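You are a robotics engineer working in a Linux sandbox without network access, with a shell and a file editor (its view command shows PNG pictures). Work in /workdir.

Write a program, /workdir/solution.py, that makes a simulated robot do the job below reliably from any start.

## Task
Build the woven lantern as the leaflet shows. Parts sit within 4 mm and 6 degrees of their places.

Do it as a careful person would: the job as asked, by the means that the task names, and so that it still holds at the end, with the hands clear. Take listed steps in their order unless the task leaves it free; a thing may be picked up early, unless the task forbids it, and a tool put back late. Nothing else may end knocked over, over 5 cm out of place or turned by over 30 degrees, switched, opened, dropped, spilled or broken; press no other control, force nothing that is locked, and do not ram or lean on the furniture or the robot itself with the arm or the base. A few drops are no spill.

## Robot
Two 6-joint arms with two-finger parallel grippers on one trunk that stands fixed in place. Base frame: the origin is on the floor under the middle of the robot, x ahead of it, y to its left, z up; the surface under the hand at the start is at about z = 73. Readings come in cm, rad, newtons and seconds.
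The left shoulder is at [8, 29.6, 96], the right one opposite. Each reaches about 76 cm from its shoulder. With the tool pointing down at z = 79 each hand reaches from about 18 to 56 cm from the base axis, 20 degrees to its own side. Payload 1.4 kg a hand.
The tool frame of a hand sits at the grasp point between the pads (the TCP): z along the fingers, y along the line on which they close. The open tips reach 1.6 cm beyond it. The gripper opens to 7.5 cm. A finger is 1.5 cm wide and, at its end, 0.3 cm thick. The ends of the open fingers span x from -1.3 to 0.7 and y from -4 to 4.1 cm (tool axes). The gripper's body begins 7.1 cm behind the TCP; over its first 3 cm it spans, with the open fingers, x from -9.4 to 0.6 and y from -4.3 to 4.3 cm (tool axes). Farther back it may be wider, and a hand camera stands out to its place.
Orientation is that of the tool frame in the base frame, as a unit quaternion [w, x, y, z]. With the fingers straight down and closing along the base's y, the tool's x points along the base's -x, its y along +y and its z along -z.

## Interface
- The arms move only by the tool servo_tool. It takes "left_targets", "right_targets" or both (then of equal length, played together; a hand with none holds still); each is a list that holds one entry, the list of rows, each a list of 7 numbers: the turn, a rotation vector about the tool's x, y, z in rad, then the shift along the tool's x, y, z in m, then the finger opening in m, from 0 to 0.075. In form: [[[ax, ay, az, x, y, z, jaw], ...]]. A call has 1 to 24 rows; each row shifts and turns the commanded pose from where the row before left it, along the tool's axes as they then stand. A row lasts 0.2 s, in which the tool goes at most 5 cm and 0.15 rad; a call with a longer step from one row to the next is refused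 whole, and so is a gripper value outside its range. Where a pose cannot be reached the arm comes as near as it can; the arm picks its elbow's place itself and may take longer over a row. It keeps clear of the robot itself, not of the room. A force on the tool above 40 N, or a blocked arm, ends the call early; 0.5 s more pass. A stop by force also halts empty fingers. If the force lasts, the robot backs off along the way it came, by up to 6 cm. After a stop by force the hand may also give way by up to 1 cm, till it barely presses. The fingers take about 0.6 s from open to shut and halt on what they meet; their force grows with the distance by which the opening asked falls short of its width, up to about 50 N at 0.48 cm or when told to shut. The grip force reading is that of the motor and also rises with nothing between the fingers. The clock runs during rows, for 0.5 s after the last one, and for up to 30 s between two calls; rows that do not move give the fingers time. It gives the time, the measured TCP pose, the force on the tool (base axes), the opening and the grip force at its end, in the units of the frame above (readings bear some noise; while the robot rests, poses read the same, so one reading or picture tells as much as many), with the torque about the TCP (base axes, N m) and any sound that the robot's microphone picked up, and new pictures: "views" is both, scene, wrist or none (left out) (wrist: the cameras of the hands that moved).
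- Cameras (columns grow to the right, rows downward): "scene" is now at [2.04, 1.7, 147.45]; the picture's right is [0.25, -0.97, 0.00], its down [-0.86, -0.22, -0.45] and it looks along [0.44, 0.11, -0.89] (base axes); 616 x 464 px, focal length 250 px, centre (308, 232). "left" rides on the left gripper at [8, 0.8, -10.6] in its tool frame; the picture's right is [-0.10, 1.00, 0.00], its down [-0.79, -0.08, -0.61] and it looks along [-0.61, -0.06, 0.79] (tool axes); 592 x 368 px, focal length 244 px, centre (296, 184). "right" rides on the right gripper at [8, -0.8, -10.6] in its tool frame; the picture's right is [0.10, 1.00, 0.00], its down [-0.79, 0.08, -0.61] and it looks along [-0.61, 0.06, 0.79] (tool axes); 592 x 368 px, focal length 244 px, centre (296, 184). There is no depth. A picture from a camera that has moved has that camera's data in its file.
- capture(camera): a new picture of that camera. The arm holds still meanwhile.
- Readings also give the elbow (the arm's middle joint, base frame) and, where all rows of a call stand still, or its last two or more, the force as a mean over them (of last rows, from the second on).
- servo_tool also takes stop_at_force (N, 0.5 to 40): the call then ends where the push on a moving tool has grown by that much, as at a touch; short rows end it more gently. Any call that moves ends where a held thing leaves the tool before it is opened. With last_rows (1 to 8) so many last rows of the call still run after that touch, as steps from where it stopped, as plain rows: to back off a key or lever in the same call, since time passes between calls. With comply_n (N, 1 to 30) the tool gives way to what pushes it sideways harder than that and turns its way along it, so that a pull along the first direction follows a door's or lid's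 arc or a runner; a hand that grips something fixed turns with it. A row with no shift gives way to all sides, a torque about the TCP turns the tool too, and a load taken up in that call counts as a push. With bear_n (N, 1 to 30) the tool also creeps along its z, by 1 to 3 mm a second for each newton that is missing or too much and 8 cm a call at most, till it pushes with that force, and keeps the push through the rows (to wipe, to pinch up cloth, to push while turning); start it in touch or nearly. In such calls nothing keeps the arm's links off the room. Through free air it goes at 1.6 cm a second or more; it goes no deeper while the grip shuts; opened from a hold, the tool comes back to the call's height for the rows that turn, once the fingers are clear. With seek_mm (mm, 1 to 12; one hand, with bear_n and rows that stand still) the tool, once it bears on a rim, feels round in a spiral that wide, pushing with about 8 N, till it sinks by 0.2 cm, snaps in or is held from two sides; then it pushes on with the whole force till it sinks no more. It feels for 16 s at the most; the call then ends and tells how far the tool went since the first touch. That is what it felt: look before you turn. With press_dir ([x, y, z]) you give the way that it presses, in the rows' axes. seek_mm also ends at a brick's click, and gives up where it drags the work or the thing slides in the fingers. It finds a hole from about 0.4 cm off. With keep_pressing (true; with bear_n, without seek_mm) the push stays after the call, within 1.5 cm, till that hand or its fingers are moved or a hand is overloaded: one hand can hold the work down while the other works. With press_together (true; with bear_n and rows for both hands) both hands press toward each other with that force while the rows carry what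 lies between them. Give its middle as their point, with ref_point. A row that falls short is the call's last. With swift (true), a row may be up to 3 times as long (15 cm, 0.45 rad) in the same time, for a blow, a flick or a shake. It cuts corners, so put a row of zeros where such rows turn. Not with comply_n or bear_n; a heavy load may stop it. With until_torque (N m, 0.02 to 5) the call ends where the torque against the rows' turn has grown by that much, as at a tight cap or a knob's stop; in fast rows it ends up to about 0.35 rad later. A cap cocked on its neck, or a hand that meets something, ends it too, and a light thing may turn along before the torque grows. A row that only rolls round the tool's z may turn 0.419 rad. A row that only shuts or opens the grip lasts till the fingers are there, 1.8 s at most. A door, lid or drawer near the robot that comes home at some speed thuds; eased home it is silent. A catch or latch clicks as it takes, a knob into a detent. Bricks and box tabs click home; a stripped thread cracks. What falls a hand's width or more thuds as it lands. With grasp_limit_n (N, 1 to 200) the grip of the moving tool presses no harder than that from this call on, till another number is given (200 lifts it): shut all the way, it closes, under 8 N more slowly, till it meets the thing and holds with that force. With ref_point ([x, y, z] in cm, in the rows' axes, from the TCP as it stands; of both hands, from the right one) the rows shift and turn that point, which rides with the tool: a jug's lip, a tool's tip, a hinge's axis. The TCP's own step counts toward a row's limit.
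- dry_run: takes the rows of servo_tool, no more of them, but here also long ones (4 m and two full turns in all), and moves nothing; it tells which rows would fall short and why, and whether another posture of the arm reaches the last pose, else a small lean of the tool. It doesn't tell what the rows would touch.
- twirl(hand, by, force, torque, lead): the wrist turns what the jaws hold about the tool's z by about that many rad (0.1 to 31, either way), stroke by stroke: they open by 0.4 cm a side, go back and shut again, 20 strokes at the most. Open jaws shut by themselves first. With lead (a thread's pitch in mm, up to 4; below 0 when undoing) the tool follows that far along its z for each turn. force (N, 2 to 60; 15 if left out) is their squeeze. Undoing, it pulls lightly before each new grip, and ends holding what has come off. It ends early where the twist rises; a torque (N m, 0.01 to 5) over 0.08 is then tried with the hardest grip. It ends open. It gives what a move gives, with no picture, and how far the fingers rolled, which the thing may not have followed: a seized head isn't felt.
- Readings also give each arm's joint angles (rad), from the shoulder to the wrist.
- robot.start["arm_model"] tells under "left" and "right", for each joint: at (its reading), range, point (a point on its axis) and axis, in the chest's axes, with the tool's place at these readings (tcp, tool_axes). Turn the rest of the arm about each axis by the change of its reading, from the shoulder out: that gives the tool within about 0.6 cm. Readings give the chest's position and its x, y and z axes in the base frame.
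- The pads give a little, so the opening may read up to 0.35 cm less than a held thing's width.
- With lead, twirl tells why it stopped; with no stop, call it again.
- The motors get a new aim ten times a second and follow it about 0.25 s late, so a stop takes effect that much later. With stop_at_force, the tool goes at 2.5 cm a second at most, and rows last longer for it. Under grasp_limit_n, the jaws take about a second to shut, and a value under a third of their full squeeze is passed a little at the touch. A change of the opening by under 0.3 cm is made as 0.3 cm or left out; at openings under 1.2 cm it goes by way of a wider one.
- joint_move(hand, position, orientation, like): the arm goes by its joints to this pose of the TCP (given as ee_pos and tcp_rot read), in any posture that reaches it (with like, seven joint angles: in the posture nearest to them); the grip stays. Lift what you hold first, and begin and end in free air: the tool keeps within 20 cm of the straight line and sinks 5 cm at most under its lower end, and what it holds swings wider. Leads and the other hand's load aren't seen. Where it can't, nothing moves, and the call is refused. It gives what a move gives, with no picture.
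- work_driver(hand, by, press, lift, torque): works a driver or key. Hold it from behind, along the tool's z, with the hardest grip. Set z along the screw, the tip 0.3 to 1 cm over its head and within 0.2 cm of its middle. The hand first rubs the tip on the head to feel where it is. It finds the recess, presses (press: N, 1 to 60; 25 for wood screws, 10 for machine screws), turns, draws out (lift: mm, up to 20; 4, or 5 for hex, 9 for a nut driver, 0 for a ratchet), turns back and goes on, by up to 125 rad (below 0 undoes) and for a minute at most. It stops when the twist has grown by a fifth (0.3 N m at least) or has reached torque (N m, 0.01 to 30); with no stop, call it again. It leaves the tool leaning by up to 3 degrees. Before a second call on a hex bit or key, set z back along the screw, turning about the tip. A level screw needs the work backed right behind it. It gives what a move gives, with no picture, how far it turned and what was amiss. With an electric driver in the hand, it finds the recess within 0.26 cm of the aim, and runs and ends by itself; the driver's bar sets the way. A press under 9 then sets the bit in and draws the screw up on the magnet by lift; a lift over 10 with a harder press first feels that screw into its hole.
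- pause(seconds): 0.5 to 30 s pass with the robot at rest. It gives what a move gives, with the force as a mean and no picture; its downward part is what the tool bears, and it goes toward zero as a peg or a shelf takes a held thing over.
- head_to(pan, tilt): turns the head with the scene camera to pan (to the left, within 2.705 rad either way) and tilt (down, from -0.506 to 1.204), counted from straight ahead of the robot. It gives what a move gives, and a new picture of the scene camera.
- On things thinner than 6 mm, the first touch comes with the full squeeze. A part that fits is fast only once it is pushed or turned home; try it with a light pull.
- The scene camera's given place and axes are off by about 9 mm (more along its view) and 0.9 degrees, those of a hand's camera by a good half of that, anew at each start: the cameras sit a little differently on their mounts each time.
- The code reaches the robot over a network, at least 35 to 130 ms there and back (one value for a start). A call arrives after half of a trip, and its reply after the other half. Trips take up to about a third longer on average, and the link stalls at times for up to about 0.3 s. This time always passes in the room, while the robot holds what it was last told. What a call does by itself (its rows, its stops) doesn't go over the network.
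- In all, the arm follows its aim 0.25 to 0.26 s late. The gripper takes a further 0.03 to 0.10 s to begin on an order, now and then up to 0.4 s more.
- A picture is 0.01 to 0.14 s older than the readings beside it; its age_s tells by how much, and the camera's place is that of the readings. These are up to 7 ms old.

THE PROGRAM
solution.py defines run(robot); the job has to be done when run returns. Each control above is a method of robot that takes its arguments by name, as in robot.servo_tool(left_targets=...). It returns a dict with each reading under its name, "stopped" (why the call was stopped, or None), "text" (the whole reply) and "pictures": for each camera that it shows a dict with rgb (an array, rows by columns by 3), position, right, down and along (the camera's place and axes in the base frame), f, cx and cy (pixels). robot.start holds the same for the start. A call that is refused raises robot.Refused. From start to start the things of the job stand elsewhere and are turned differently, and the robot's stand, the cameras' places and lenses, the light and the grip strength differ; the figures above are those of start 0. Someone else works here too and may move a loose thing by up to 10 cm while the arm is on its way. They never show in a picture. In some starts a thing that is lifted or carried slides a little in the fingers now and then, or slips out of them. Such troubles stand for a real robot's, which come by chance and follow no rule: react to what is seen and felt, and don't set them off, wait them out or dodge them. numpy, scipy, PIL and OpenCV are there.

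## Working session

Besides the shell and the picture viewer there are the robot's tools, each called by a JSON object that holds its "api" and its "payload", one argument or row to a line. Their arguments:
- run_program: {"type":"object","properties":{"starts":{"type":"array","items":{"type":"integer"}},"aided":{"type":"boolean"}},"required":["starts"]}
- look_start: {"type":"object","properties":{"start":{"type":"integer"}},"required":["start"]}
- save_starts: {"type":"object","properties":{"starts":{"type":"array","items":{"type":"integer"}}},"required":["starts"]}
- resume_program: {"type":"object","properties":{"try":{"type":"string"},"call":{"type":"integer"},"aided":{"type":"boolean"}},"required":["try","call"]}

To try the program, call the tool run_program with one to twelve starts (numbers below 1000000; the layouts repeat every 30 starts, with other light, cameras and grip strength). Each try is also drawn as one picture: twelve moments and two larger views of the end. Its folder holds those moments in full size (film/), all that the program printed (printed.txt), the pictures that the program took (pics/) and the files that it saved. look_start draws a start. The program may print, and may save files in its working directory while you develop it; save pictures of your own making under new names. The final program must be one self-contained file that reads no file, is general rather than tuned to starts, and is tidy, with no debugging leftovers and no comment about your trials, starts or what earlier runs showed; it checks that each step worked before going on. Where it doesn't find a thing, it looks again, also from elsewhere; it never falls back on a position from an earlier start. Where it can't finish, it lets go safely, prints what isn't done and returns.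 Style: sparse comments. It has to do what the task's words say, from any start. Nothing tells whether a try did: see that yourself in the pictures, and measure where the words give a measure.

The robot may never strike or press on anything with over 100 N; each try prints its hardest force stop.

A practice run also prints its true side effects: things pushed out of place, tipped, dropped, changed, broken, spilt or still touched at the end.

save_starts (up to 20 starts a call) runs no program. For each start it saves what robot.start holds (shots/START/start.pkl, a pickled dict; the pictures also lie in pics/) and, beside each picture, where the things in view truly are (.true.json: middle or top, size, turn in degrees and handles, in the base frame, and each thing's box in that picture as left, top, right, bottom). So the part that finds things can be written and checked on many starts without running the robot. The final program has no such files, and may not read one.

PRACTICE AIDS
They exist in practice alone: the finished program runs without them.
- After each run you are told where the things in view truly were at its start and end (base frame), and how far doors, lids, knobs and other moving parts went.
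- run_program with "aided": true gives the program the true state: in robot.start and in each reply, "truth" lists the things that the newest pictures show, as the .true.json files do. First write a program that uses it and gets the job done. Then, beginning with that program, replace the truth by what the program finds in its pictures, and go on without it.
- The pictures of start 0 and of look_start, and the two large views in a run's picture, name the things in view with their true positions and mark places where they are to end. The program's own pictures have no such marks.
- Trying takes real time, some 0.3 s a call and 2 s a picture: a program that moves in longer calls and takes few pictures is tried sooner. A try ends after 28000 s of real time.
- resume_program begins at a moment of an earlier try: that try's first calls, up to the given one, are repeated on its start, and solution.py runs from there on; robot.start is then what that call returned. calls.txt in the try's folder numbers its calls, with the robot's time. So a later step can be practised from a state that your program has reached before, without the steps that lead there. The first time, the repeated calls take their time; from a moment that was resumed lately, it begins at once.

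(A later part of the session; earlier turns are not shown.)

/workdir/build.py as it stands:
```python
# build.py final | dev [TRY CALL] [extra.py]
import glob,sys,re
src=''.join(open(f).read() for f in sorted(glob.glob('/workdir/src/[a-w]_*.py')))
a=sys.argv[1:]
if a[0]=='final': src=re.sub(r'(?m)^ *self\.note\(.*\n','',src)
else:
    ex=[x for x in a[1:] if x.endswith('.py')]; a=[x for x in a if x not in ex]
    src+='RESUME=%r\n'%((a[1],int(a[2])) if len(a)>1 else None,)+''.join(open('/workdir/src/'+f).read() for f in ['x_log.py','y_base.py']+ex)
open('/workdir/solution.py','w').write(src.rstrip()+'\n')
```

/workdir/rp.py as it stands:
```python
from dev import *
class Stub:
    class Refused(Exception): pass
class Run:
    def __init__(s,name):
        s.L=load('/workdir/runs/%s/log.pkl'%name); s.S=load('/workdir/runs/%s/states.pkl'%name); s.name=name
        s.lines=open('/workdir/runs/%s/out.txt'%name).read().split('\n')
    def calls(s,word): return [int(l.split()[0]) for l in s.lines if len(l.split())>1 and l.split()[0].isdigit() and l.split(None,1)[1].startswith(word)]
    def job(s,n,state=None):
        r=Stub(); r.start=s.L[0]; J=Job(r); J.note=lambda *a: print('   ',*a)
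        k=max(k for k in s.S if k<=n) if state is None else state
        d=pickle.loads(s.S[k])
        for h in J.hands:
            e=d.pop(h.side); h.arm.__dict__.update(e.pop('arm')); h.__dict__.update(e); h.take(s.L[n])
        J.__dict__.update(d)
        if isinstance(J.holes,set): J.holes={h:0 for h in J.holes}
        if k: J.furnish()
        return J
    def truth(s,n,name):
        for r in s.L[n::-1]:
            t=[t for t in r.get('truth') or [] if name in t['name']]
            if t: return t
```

View /workdir/s1.png

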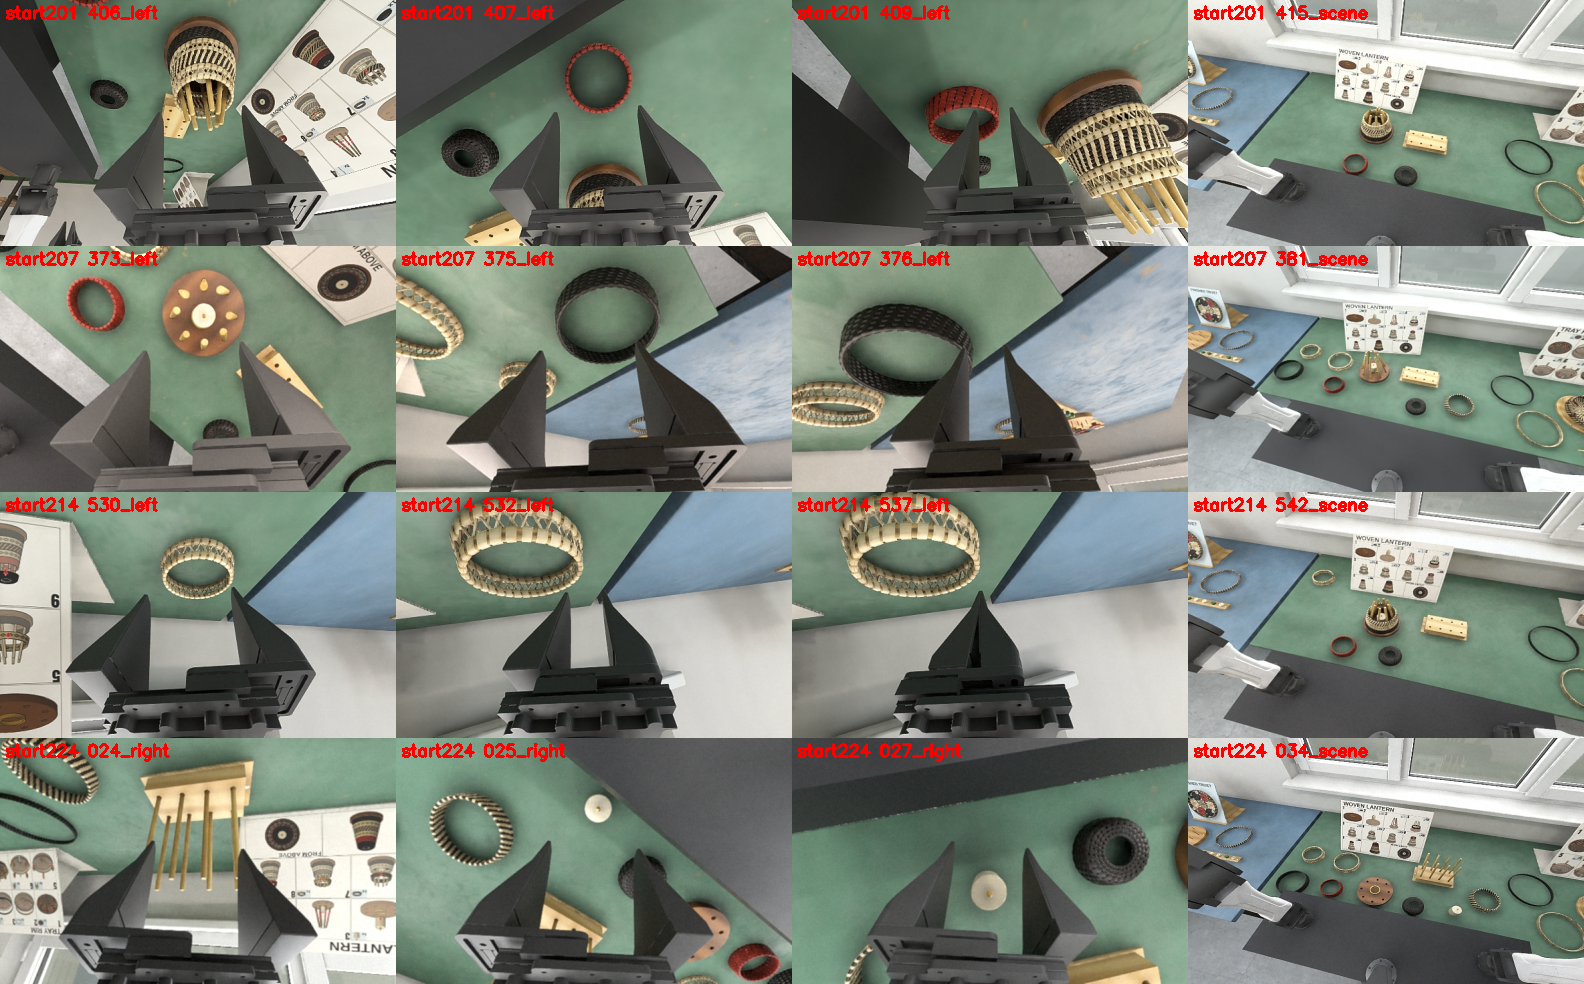

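```bash
cd /workdir; cat src/e_hand.py; grep -n "def find_part" -A28 src/c_view*.py; sed -n 478,490p runs/046_start214/calls.txt
```

```text
PARKED, WAITING = np.array([[-1.4, 0.02, 1.68, 1.4, 1.57, 0], [-0.62, 0.12, 1.55, 1.18, 1.57, 0]])
NO_BALLS = np.zeros((0, 4))
PLATE, MAST = box(pose([0, 0, 83]), [15.2, 42.2, 2.5]), rod(85 * Z, 150 * Z, 4.5)
PLATE_EDGE = np.array([(x, y, 85, 1.5) for x in (15, 13, 11) for y in range(-42, 43)])
COARSE_HAND = np.array([(0, 0, -0.5, 2.5), (-3, 0, -4, 4), (-4.4, 0, -8, 6.8), (-4.4, 0, -15, 4), (7, 0, -12, 3.5)])


class Hand:
    """Moves one arm in true poses and keeps it clear of the room's solids."""

    def __init__(self, robot, side, solids):
        self.robot, self.side, self.solids = robot, side, solids
        self.arm, self.as_read = Arm(robot.start, side), Arm(robot.start, side)
        self.take(robot.start)
        self.aim, self.jaw, self.first_gap = self.read, 7.5, self.gap
        self.table = table_colour(robot.start["pictures"][side])
        self.nominal_mount = inv(self.arm.fk(self.read)) @ View(robot.start["pictures"][side]).T
        self.mount, self.other, self.calibrated = self.nominal_mount, None, False
        self.holds, self.left_at, self.slips, self.retries = None, {}, [], 0
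        self.hold(None, None)

    def hold(self, name, held):
        """Notes what is in the fingers, and its pose in the tool frame; or where it has left them."""
        if self.holds and not name:
            self.left_at[self.holds] = pose([*(self.T @ self.held)[:2, 3], TABLE])
        self.holds, self.held = name, held
        self.load = NO_BALLS if name is None else rib_balls(held) if name == "rib" else SHAPES[name].balls(held)

    def check_hold(self):
        if self.holds and abs(self.gap - self.jaw) < 0.25:
            name = self.holds
            self.slips.append(apply(self.T, self.load[:, :3]).mean(0))
            self.hold(None, None)
            raise Trouble(f"the {name} is not in the fingers")

    def take(self, reply):
        self.reply = reply
        self.read = np.array(reply[self.side + "_joint angles"])[JOINTS]
        self.gap = reply[self.side + "_finger_gap"]
        self.force = np.array(reply[self.side + "_contact_force"])

    @property
    def q(self):
        return self.arm.true_angles(self.read)

    @property
    def T(self):
        return self.arm.fk(self.q)

    def clearance(self, q, ignore=(), jaw=None, load=None):
        jaw = self.gap if jaw is None else jaw
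        if load is None:
            load = self.load if self.holds else swept_balls(jaw)
        riders = np.vstack([hand_balls(jaw), load])
        P, radii = self.arm.balls(q, riders)
        solids = [solid for name, solid in self.solids.items() if name not in ignore]
        if "arm" not in ignore:
            solids.append(cloud(*self.other.arm.balls(self.other.q, np.vstack([COARSE_HAND, self.other.load[::3]]))))
        room = np.min([(solid(P) - radii).min(-1) for solid in solids], 0)
        return np.minimum(room, self.from_body(q, riders))

    def from_body(self, q, riders):
        """How far the hand is from the trunk and the upper arm, less what the robot itself keeps clear."""
        T, joints, _ = self.as_read.skeleton(q - self.arm.zero)
        P, joints = apply(T, riders[:, :3]), joints[..., None, :]
        shoulder = rod(self.arm.point[0] - 6 * Z, self.arm.point[0] + 3 * Z, 3.8)
        upper_arm = rod(joints[..., 1, :, :], joints[..., 2, :, :], 3.8)
        return np.min([(part(P) - riders[:, 3]).min(-1) for part in (PLATE, MAST, shoulder, upper_arm)], 0) - 1.7

    def play(self, aims, jaw=None, step=4.5, rest=0, picture=False, **options):
        """Runs through commanded joint angles. The jaws close at the outset, but open only at the end."""
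        jaw = self.jaw if jaw is None or self.holds else jaw
        rows, last, on_the_way, self.jaw = [], self.aim, min(jaw, self.jaw), jaw
        for aim in aims:
            aim = np.clip(aim, *(self.arm.range + [0.01, -0.01]).T)
            fine = self.arm.fk(np.linspace(last, aim, 9))
            sizes = np.linalg.norm([offset(a, b).reshape(2, 3) for a, b in zip(fine, fine[1:])], axis=2)
            poses = self.arm.fk(np.linspace(last, aim, int(8 * np.max(sizes / [min(0.135, step / 20), step])) + 2))
            rows += [offset(pose(), inv(a) @ b) * [1, 1, 1, 0.01, 0.01, 0.01] for a, b in zip(poses, poses[1:])]
            last = aim
        rows = [[*map(float, row), on_the_way / 100] for row in rows]
        rows += [[0] * 6 + [jaw / 100]] * max(rest, 3 * (jaw > on_the_way))
        for i in range(0, len(rows), 24):
            views = "wrist" if picture and i + 24 >= len(rows) else "none"
            self.take(self.robot.servo_tool(**{self.side + "_targets": [rows[i:i + 24]]}, views=views, **options))
            self.aim = self.read
            self.check_hold()
            short = "out of reach" in self.reply["text"]
            if self.reply["stopped"] or short and np.abs((last - self.read) * LEVER).max() > 2:
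                raise Trouble(f"the {self.side} arm was held up")
            self.aim = self.read if short else last

    def travel(self, q, margin=2.0, jaw=None, **options):
        """Goes to these angles round whatever stands in the way, the slower the nearer it comes to things."""
        low, high = (self.arm.range + [0.15, -0.15]).T
        clearance = lambda q: self.clearance(q, jaw=self.gap if jaw is None else min(jaw, self.gap))
        way, aims = shortest_way(self.q, q, clearance, margin, low, high), []
        for a, b in zip(way, way[1:]):
            fine = line(a * LEVER, b * LEVER, 0.5) / LEVER
            speed = np.clip(0.8 * ndimage.minimum_filter1d(clearance(fine), 7), 1.5, 4.5)
            aims += [*fine[:-1][np.diff(np.cumsum(0.5 / speed).astype(int)) > 0], b, b]
        self.play([self.arm.read_angles(aim) for aim in aims], jaw, **options)

    def glide(self, goal, **options):
        """Goes straight to a pose."""
        start, q, aims = self.T, self.q, []
        lead, way = self.aim - self.read, offset(start, goal)
        for u in line(0, 1, 1.5 / (np.linalg.norm(way * [20, 20, 20, 1, 1, 1]) + 0.1))[1:]:
            reached = self.arm.ik(nudged(start, u * way), q, -0.01)
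            if reached is not None:
                q = reached
                aims.append(self.arm.read_angles(q) + lead * (1 - u))
        if reached is None:
            raise Trouble("a pose is out of reach")
        self.play(aims, **options)

    def nudge(self, move, **options):
        """Moves the command by a small turn about the TCP and a shift."""
        T, P, A = self.arm.skeleton(self.q)
        J = np.r_[A.T, np.cross(A, T[:3, 3] - P).T] * [[20], [20], [20], [1], [1], [1]]
        dq = np.linalg.solve(J.T @ J + 0.5 * np.eye(6), J.T @ (move * [20, 20, 20, 1, 1, 1]))
        self.play([self.aim + dq], **options)

    def correction(self, goal, point):
        """The step that brings a point of the tool to its place in the goal; its attitude matters less."""
        T = self.T
        spin = offset(T, goal)[:3]
        spin *= max(0, 1 - 0.006 / (np.linalg.norm(spin) + 1e-9))
        return np.r_[spin, apply(goal, point) - apply(T, point) - np.cross(spin, T[:3, :3] @ point)]

    def settle(self, goal, within=0.2, point=np.zeros(3), tries=4):
        """Brings a point of the tool to its place in the goal, unless the hand has come to rest on something."""
        for _ in range(tries):
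            if np.linalg.norm(apply(goal, point) - apply(self.T, point)) < within:
                break
            if self.arm.fk(self.read)[2, 3] - self.arm.fk(self.aim)[2, 3] > (0.55 if self.force[2] > 2.5 else 1.1):
                self.note("rests", apply(goal, point) - apply(self.T, point), self.force)
                return self.ease()
            self.nudge(0.8 * self.correction(goal, point))

    def ease(self):
        self.play([(self.aim + self.read) / 2])

    def shove(self, goal, point, way):
        """Brings a point of the tool up to its place in the goal, in ever shorter steps along this way."""
        for _ in range(7):
            left = (apply(goal, point) - apply(self.T, point)) @ way
            if left < 0.07:
                break
            self.nudge(0.6 * (self.correction(shifted(goal, -left * way), point) + np.r_[0, 0, 0, left * way]))

    def judge(self, poses, ignore=(), jaw=None, load=None):
        """The least clearance over these poses, from the joints' ends too, or None if one is out of reach."""
        qs = [None]
        for T in poses:
            qs.append(self.arm.ik(T, qs[-1]))
            if qs[-1] is None:
                return None
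        qs = np.array(qs[1:])
        from_ends = np.abs((qs - self.arm.zero)[..., None] - self.arm.range)
        return min(self.clearance(qs, ignore, jaw, load).min(), 12 * from_ends.min())

    def choose(self, options, enough, ignore=(), jaw=None, load=None):
        """From (cost, poses, result) options, the result with the best clearance less cost, and that clearance.

        The costs are shaken up for each retry, so that what has failed is tried in another way.
        """
        best, random = (-np.inf, None, -np.inf), np.random.default_rng(self.retries)
        options = [(cost + 0.25 * random.random() * (self.retries > 1), *rest) for cost, *rest in options]
        for cost, poses, result in sorted(options, key=lambda option: option[0]):
            if enough - cost <= best[0]:
                break
            room = self.judge(poses, ignore, jaw, load)
            if room is not None and min(room, enough) - cost > best[0]:
                best = min(room, enough) - cost, result, room
        return best[1:]

    def go(self, goal, **options):
        q = self.arm.ik(goal)
        if q is None:
            raise Trouble("a pose is out of reach")
        self.travel(q, **options)

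    def seize(self, jaw, most=5):
        """Moves the fingers till they meet something before the given opening; if that fails, they go back."""
        before = self.jaw
        try:
            self.play([], jaw, rest=3)
            if not 0.3 < abs(self.gap - jaw) < most:
                raise Trouble("the fingers have missed")
        except Trouble:
            self.let_go(before)
            raise

    def let_go(self, jaw):
        self.hold(None, None)
        self.play([], jaw, rest=3)

    def rise(self, shift, **options):
        """Backs off by a shift; the hand swings outward at the end of its reach, and gives way to the trunk."""
        axis, own = np.cross(level(self.arm.bearing(self.T[:3, 3])), Z), hand_balls(self.gap)
        for ahead, swing in itertools.product((0, 1, 2.5, 5), (0, 0.05, 0.1, 0.2, 0.3)):
            goal = nudged(self.T, np.r_[swing * axis, shift + ahead * X])
            q = self.arm.ik(goal, self.q, 0.03)
            if q is not None and self.from_body(q, own) > 0.1:
                return self.glide(goal, step=1.5, **options)

    def park(self):
        """Goes out of the way; with a load, only as far as the table lies under it."""
        place = WAITING if self.holds else PARKED
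        if np.abs(self.read - place).max() > 0.1:
            self.travel(self.arm.true_angles(place))

    def view(self, hidden=None):
        """The newest picture; with hidden balls given, the robot is masked as well."""
        pictures = self.reply["pictures"]
        if self.side not in pictures:
            pictures = self.robot.capture(camera=self.side)["pictures"]
        hidden = () if hidden is None else np.vstack([hidden, PLATE_EDGE, moved(hand_balls(self.gap), self.T)])
        return View(pictures[self.side], self.T @ self.mount, self.table, hidden)

    def own_view(self, hidden=None):
        """The same in the tool frame."""
        view = self.view(hidden)
        view.T = self.mount
        return view


src/c_view3.py:91:def find_part(view, shape, near, reach):
src/c_view3.py-92-    """The pose of a round part that lies close to a pose and leans like it, and how well it matches."""
src/c_view3.py-93-    best, R, spot = matcher(view, shape.tint), near[:3, :3], near[:3, 3]
src/c_view3.py-94-    for width in (reach, 1):
src/c_view3.py-95-        spots = spot + spots_in(-width, width, -width, width, max(0.2, width / 25)) * [1, 1, 0]
src/c_view3.py-96-        score, spot = best(spots, *(P @ R.T for P in shape.template((view.eye - spot) @ R)))
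src/c_view3.py-97-    T = fit_outline([view], pose(spot, R), shape.outline, (8, 5, 3), [1e-3] * 3 + [1, 1, 0.01])[0]
src/c_view3.py-98-    T, _, quality = fit_outline([view], T, shape.outline, (3, 2), [0.005] * 3 + [0.3, 0.3, 0.1])
src/c_view3.py-99-    if shape is SHAPES["candle"]:
src/c_view3.py-100-        flame = view.look(view.cane / (view.rgb[..., 1] + 8), apply(T, 5.6 * Z + 0.2 * around(6)))
src/c_view3.py-101-        quality -= np.clip(0.4 - 2 * np.nan_to_num(flame).max(), 0, 0.6)
src/c_view3.py-102-    return pose(T[:3, 3], R), (score + quality) / 2
src/c_view3.py-103-
src/c_view3.py-104-
src/c_view3.py-105-def find_fallen_part(views, shape, near, taken):
src/c_view3.py-106-    """The same for a part that may have toppled or lie on something; other parts lie at the taken places."""
src/c_view3.py-107-    guesses, fits = [], [(near, 0)]
src/c_view3.py-108-    for lean in (0, np.pi / 2) if shape is SHAPES["candle"] else (0, 0.15, 0.35):
src/c_view3.py-109-        for axis, floor in itertools.product(around(12 if lean else 1), (TABLE, FOOT_TOP + 0.5)):
src/c_view3.py-110-            guess = pose([*near[:2, 3], floor + shape.radius * np.sin(lean)], turn(lean * axis))
src/c_view3.py-111-            guesses += [find_part(view, shape, guess, 11) for view in views[-2:]]
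src/c_view3.py-112-    free = lambda T: all(np.linalg.norm((T - other)[:2, 3]) > 3.5 for other in taken)
src/c_view3.py-113-    for T, _ in sorted(guesses, key=lambda guess: -guess[1] * free(guess[0]))[:10]:
src/c_view3.py-114-        T = fit_outline(views, T, shape.outline, (12, 8, 5, 3, 2), [0.15] * 3 + [1.5] * 3, shape.height / 2 * Z)[0]
src/c_view3.py-115-        lean = np.arccos(T[2, 2]) if T[2, 2] < 0.995 else 0
src/c_view3.py-116-        T[2, 3] = max(T[2, 3], TABLE + shape.radius * np.sin(lean))
src/c_view3.py-117-        T[:3, :3] = turn(lean * level(heading(T[:3, 2]) + np.pi / 2))
src/c_view3.py-118-        poses, scores = zip(*(find_part(view, shape, T, 0.2) for view in views))
src/c_view3.py-119-        fits.append((poses[np.argmax(scores)], free(T) * np.mean(sorted(scores)[-2:])))
478 1049.9 s servo_tool
479 1050.8 s servo_tool
480 1051.9 s servo_tool
481 1052.7 s servo_tool
482 1054.1 s servo_tool
483 1056.1 s servo_tool
484 1057.3 s servo_tool
485 1058.7 s servo_tool
486 1063.4 s servo_tool
487 1064.6 s servo_tool
488 1065.7 s head_to
489 1074.4 s servo_tool
490 1075.1 s servo_tool
```

```bash
cd /workdir; cat > sheet2.py <<'EOF'
import sys,cv2,glob,numpy as np
out,r,a,b=sys.argv[1:5]
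fs=sorted(glob.glob(f'runs/{r}/pics/*.png'))[int(a):int(b)]
ims=[]
for f in fs:
    a=cv2.resize(cv2.imread(f),(264,164),interpolation=cv2.INTER_AREA)
    cv2.putText(a,f.split('/')[-1][:-4],(3,14),0,0.5,(0,0,255),2)
    ims.append(a)
while len(ims)%7: ims.append(np.zeros_like(ims[0]))
cv2.imwrite(out,np.vstack([np.hstack(ims[i:i+7]) for i in range(0,len(ims),7)]))
EOF
python3 sheet2.py s2.png 046_start211 4 60
```

```text
(no output)
```

View /workdir/s2.png

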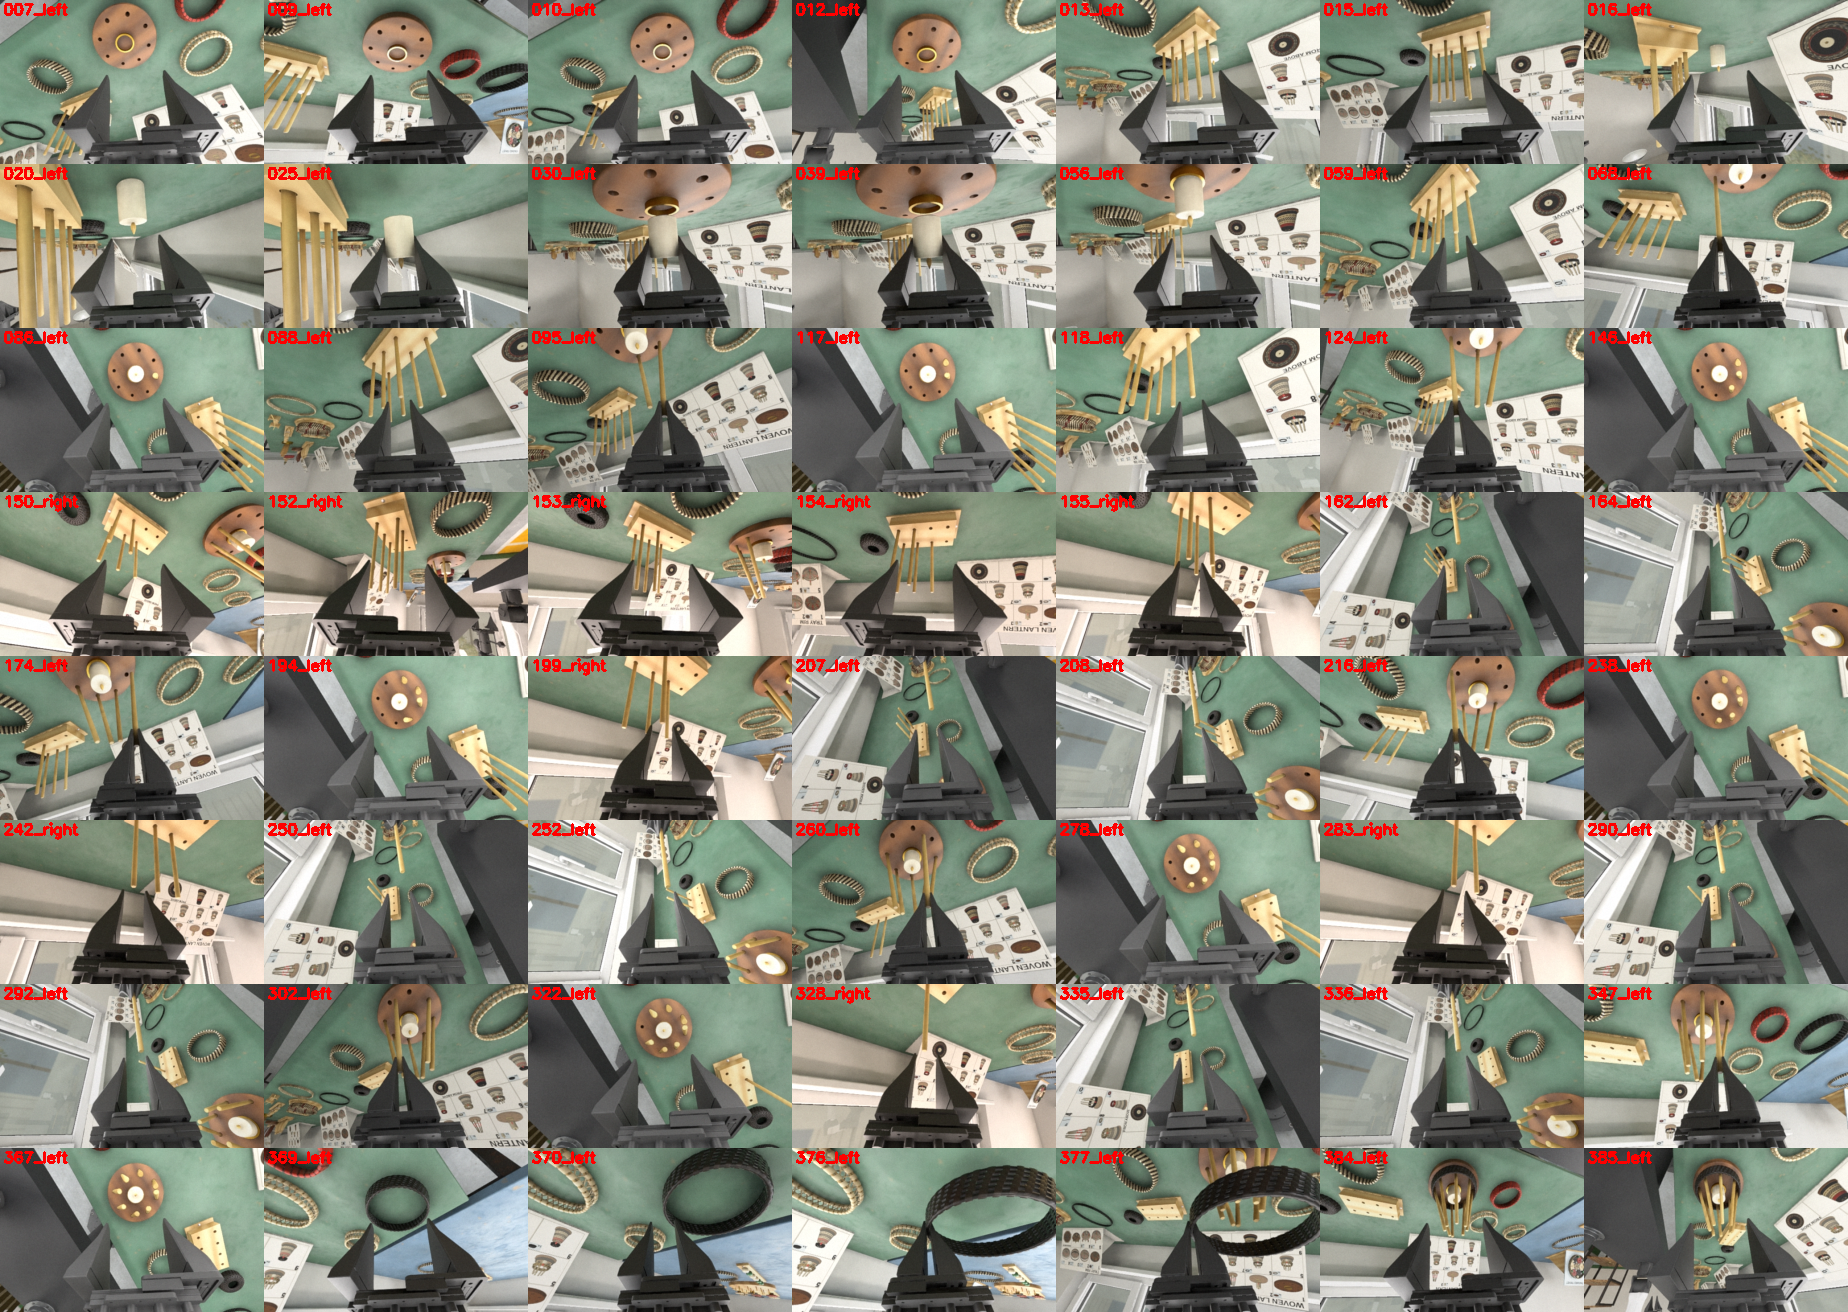

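```bash
cd /workdir; cat dev.py | head -20; python3 sheet2.py s2.png 046_start211 60 109; python3 - <<'EOF'
import cv2,numpy as np
a=[cv2.resize(cv2.imread(f'runs/046_start211/pics/{n}_left.png')[0:200,150:450],None,fx=2,fy=2) for n in ('030','039','056')]
cv2.imwrite('s1.png',np.hstack(a))
EOF
```

```text
import pickle,time,glob,sys,os
for _f in sorted(glob.glob('/workdir/src/[a-w]_*.py')): exec(compile(open(_f).read(),_f,'exec'))
np.set_printoptions(suppress=True,precision=2,linewidth=170)
def load(p): return pickle.load(open(p,'rb'))
def q2R(q): return Rotation.from_quat([q[1],q[2],q[3],q[0]]).as_matrix()
def sheet(ims,cols,out='/workdir/pics/a.png'):
    h=max(i.shape[0] for i in ims); w=max(i.shape[1] for i in ims)
    ims=[np.pad(i if i.ndim==3 else np.dstack([i]*3),((0,h-i.shape[0]),(0,w-i.shape[1]),(0,0))) for i in ims]
    while len(ims)%cols: ims.append(0*ims[0])
    cv2.imwrite(out,np.clip(np.vstack([np.hstack(ims[i:i+cols]) for i in range(0,len(ims),cols)]),0,255).astype(np.uint8)[...,::-1])
def dots(im,u,s=1,col=(255,0,255),r=1):
    for q in np.reshape(u,(-1,2)):
        if np.all(np.abs(q)<5000): cv2.circle(im,(int((q[0]+.5)*s),int((q[1]+.5)*s)),r,col,-1)
    return im
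```

View /workdir/s2.png

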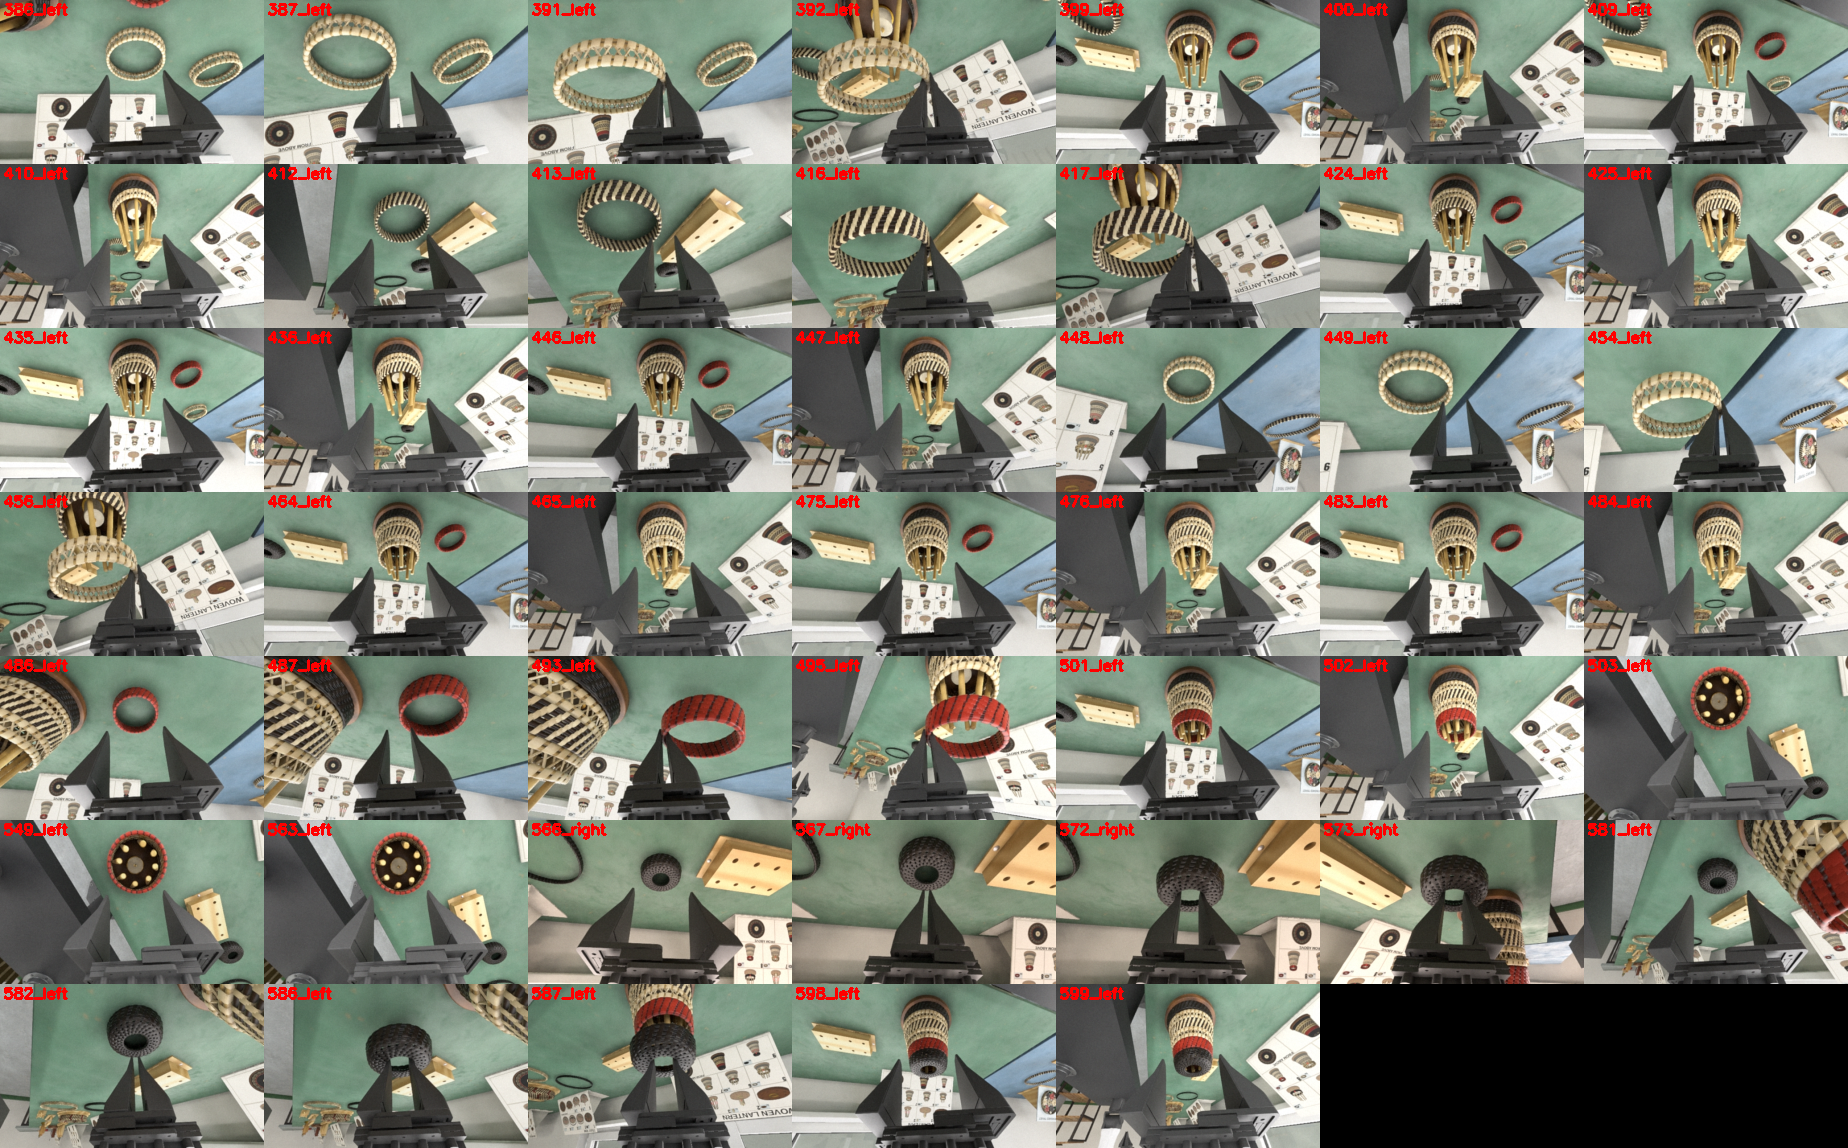

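```bash
cd /workdir; for n in 384 399 409 424 435 446 464 475 483 501 598 086 117 146 194 238 278 322 367 503 549 563; do echo $n $(cut -c1-40 runs/046_start211/pics/${n}_left.json); done; python3 - <<'EOF'
import cv2,numpy as np
P='runs/046_start211/pics/'
def g(n): return cv2.imread(P+n+'_left.png')
def find(t,im):
    r=cv2.matchTemplate(im,t,cv2.TM_CCOEFF_NORMED); _,m,_,l=cv2.minMaxLoc(r); return np.array(l),round(m,2)
a=g('384')
cv2.imwrite('s1.png',np.hstack([a,g('086')]))
EOF
```

```text
384 {"position": [14.17, 11.7, 106.07], "rig
399 {"position": [14.53, 11.51, 105.98], "ri
409 {"position": [14.5, 11.5, 105.98], "righ
424 {"position": [14.53, 11.57, 106.01], "ri
435 {"position": [14.4, 11.52, 105.94], "rig
446 {"position": [14.33, 11.47, 106.02], "ri
464 {"position": [14.44, 11.56, 106.08], "ri
475 {"position": [14.39, 11.58, 106.03], "ri
483 {"position": [14.35, 11.55, 106.05], "ri
501 {"position": [14.34, 11.54, 106.07], "ri
598 {"position": [14.13, 11.57, 106.05], "ri
086 {"position": [33.56, 17.89, 107.38], "ri
117 {"position": [33.55, 17.87, 107.4], "rig
146 {"position": [33.6, 17.79, 107.38], "rig
194 {"position": [33.58, 17.86, 107.3], "rig
238 {"position": [33.54, 17.83, 107.25], "ri
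278 {"position": [33.55, 17.85, 107.17], "ri
322 {"position": [33.53, 17.95, 107.01], "ri
367 {"position": [33.52, 17.98, 107.18], "ri
503 {"position": [33.61, 17.85, 107.04], "ri
549 {"position": [33.46, 17.78, 107.09], "ri
563 {"position": [33.52, 17.78, 107.17], "ri
```

View /workdir/s1.png

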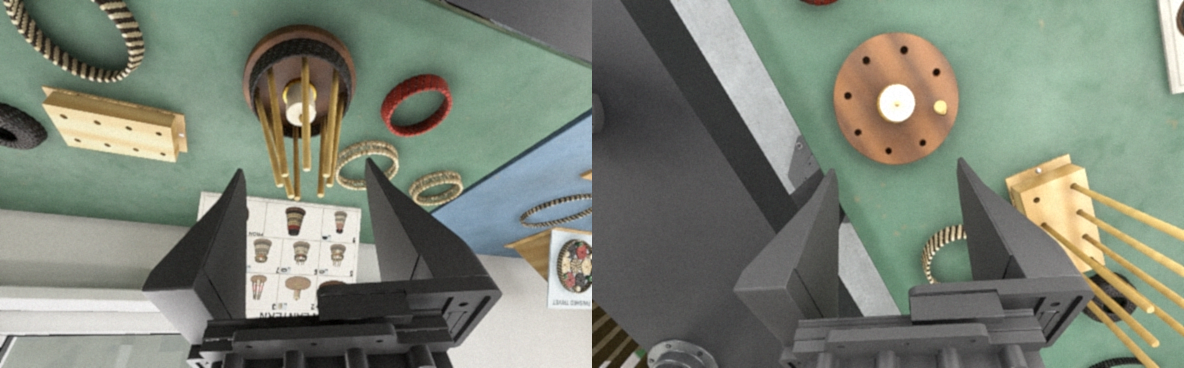

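```bash
cd /workdir
python3 build.py dev; cat fin.py; cat lg.sh
```

```text
# final errors of aided runs
from rp import *
for name in sys.argv[1:]:
    R=Run(name); ribs={}; parts={}
    for i,r in enumerate(R.L):
        T=r.get('truth') or []
        for t in T:
            if 'foot' in t['name']: foot=np.array(t['centre']); yaw=np.radians(t['yaw'])
        for t in T:
            d=np.array(t['centre'])-foot
            if 'rib' in t['name'] and 4<np.hypot(*d[:2])<5.5 and abs(d[2]-8)<0.3:
                a=heading(d)-yaw; k=int(np.round(a/(np.pi/4)))%8; o=level(yaw+k*np.pi/4)
                ribs[k]=(i,d@o-4.84,d@np.cross(Z,o))
            elif np.hypot(*d[:2])<2 and 'foot' not in t['name']: parts[t['name'][:9]]=(np.hypot(*d[:2]),d[2],t['tilt'])
    print(name,'ribs',' '.join('%.2f/%+.2f=%.2f(%d)'%(r,s,np.hypot(r,s),i) for k,(i,r,s) in sorted(ribs.items())))
    print('    ',' '.join('%s %.2f z%.2f t%.0f;'%(k,*v) for k,v in parts.items()))
grep -vE "^[0-9]+ (sight|   in|   top|   at|   stack|rack|STEP|offer|locate|zero|held|anchor|off|pick|count|over|ring|stray\?$2)" runs/$1/out.txt | cut -c1-${3:-150}
```

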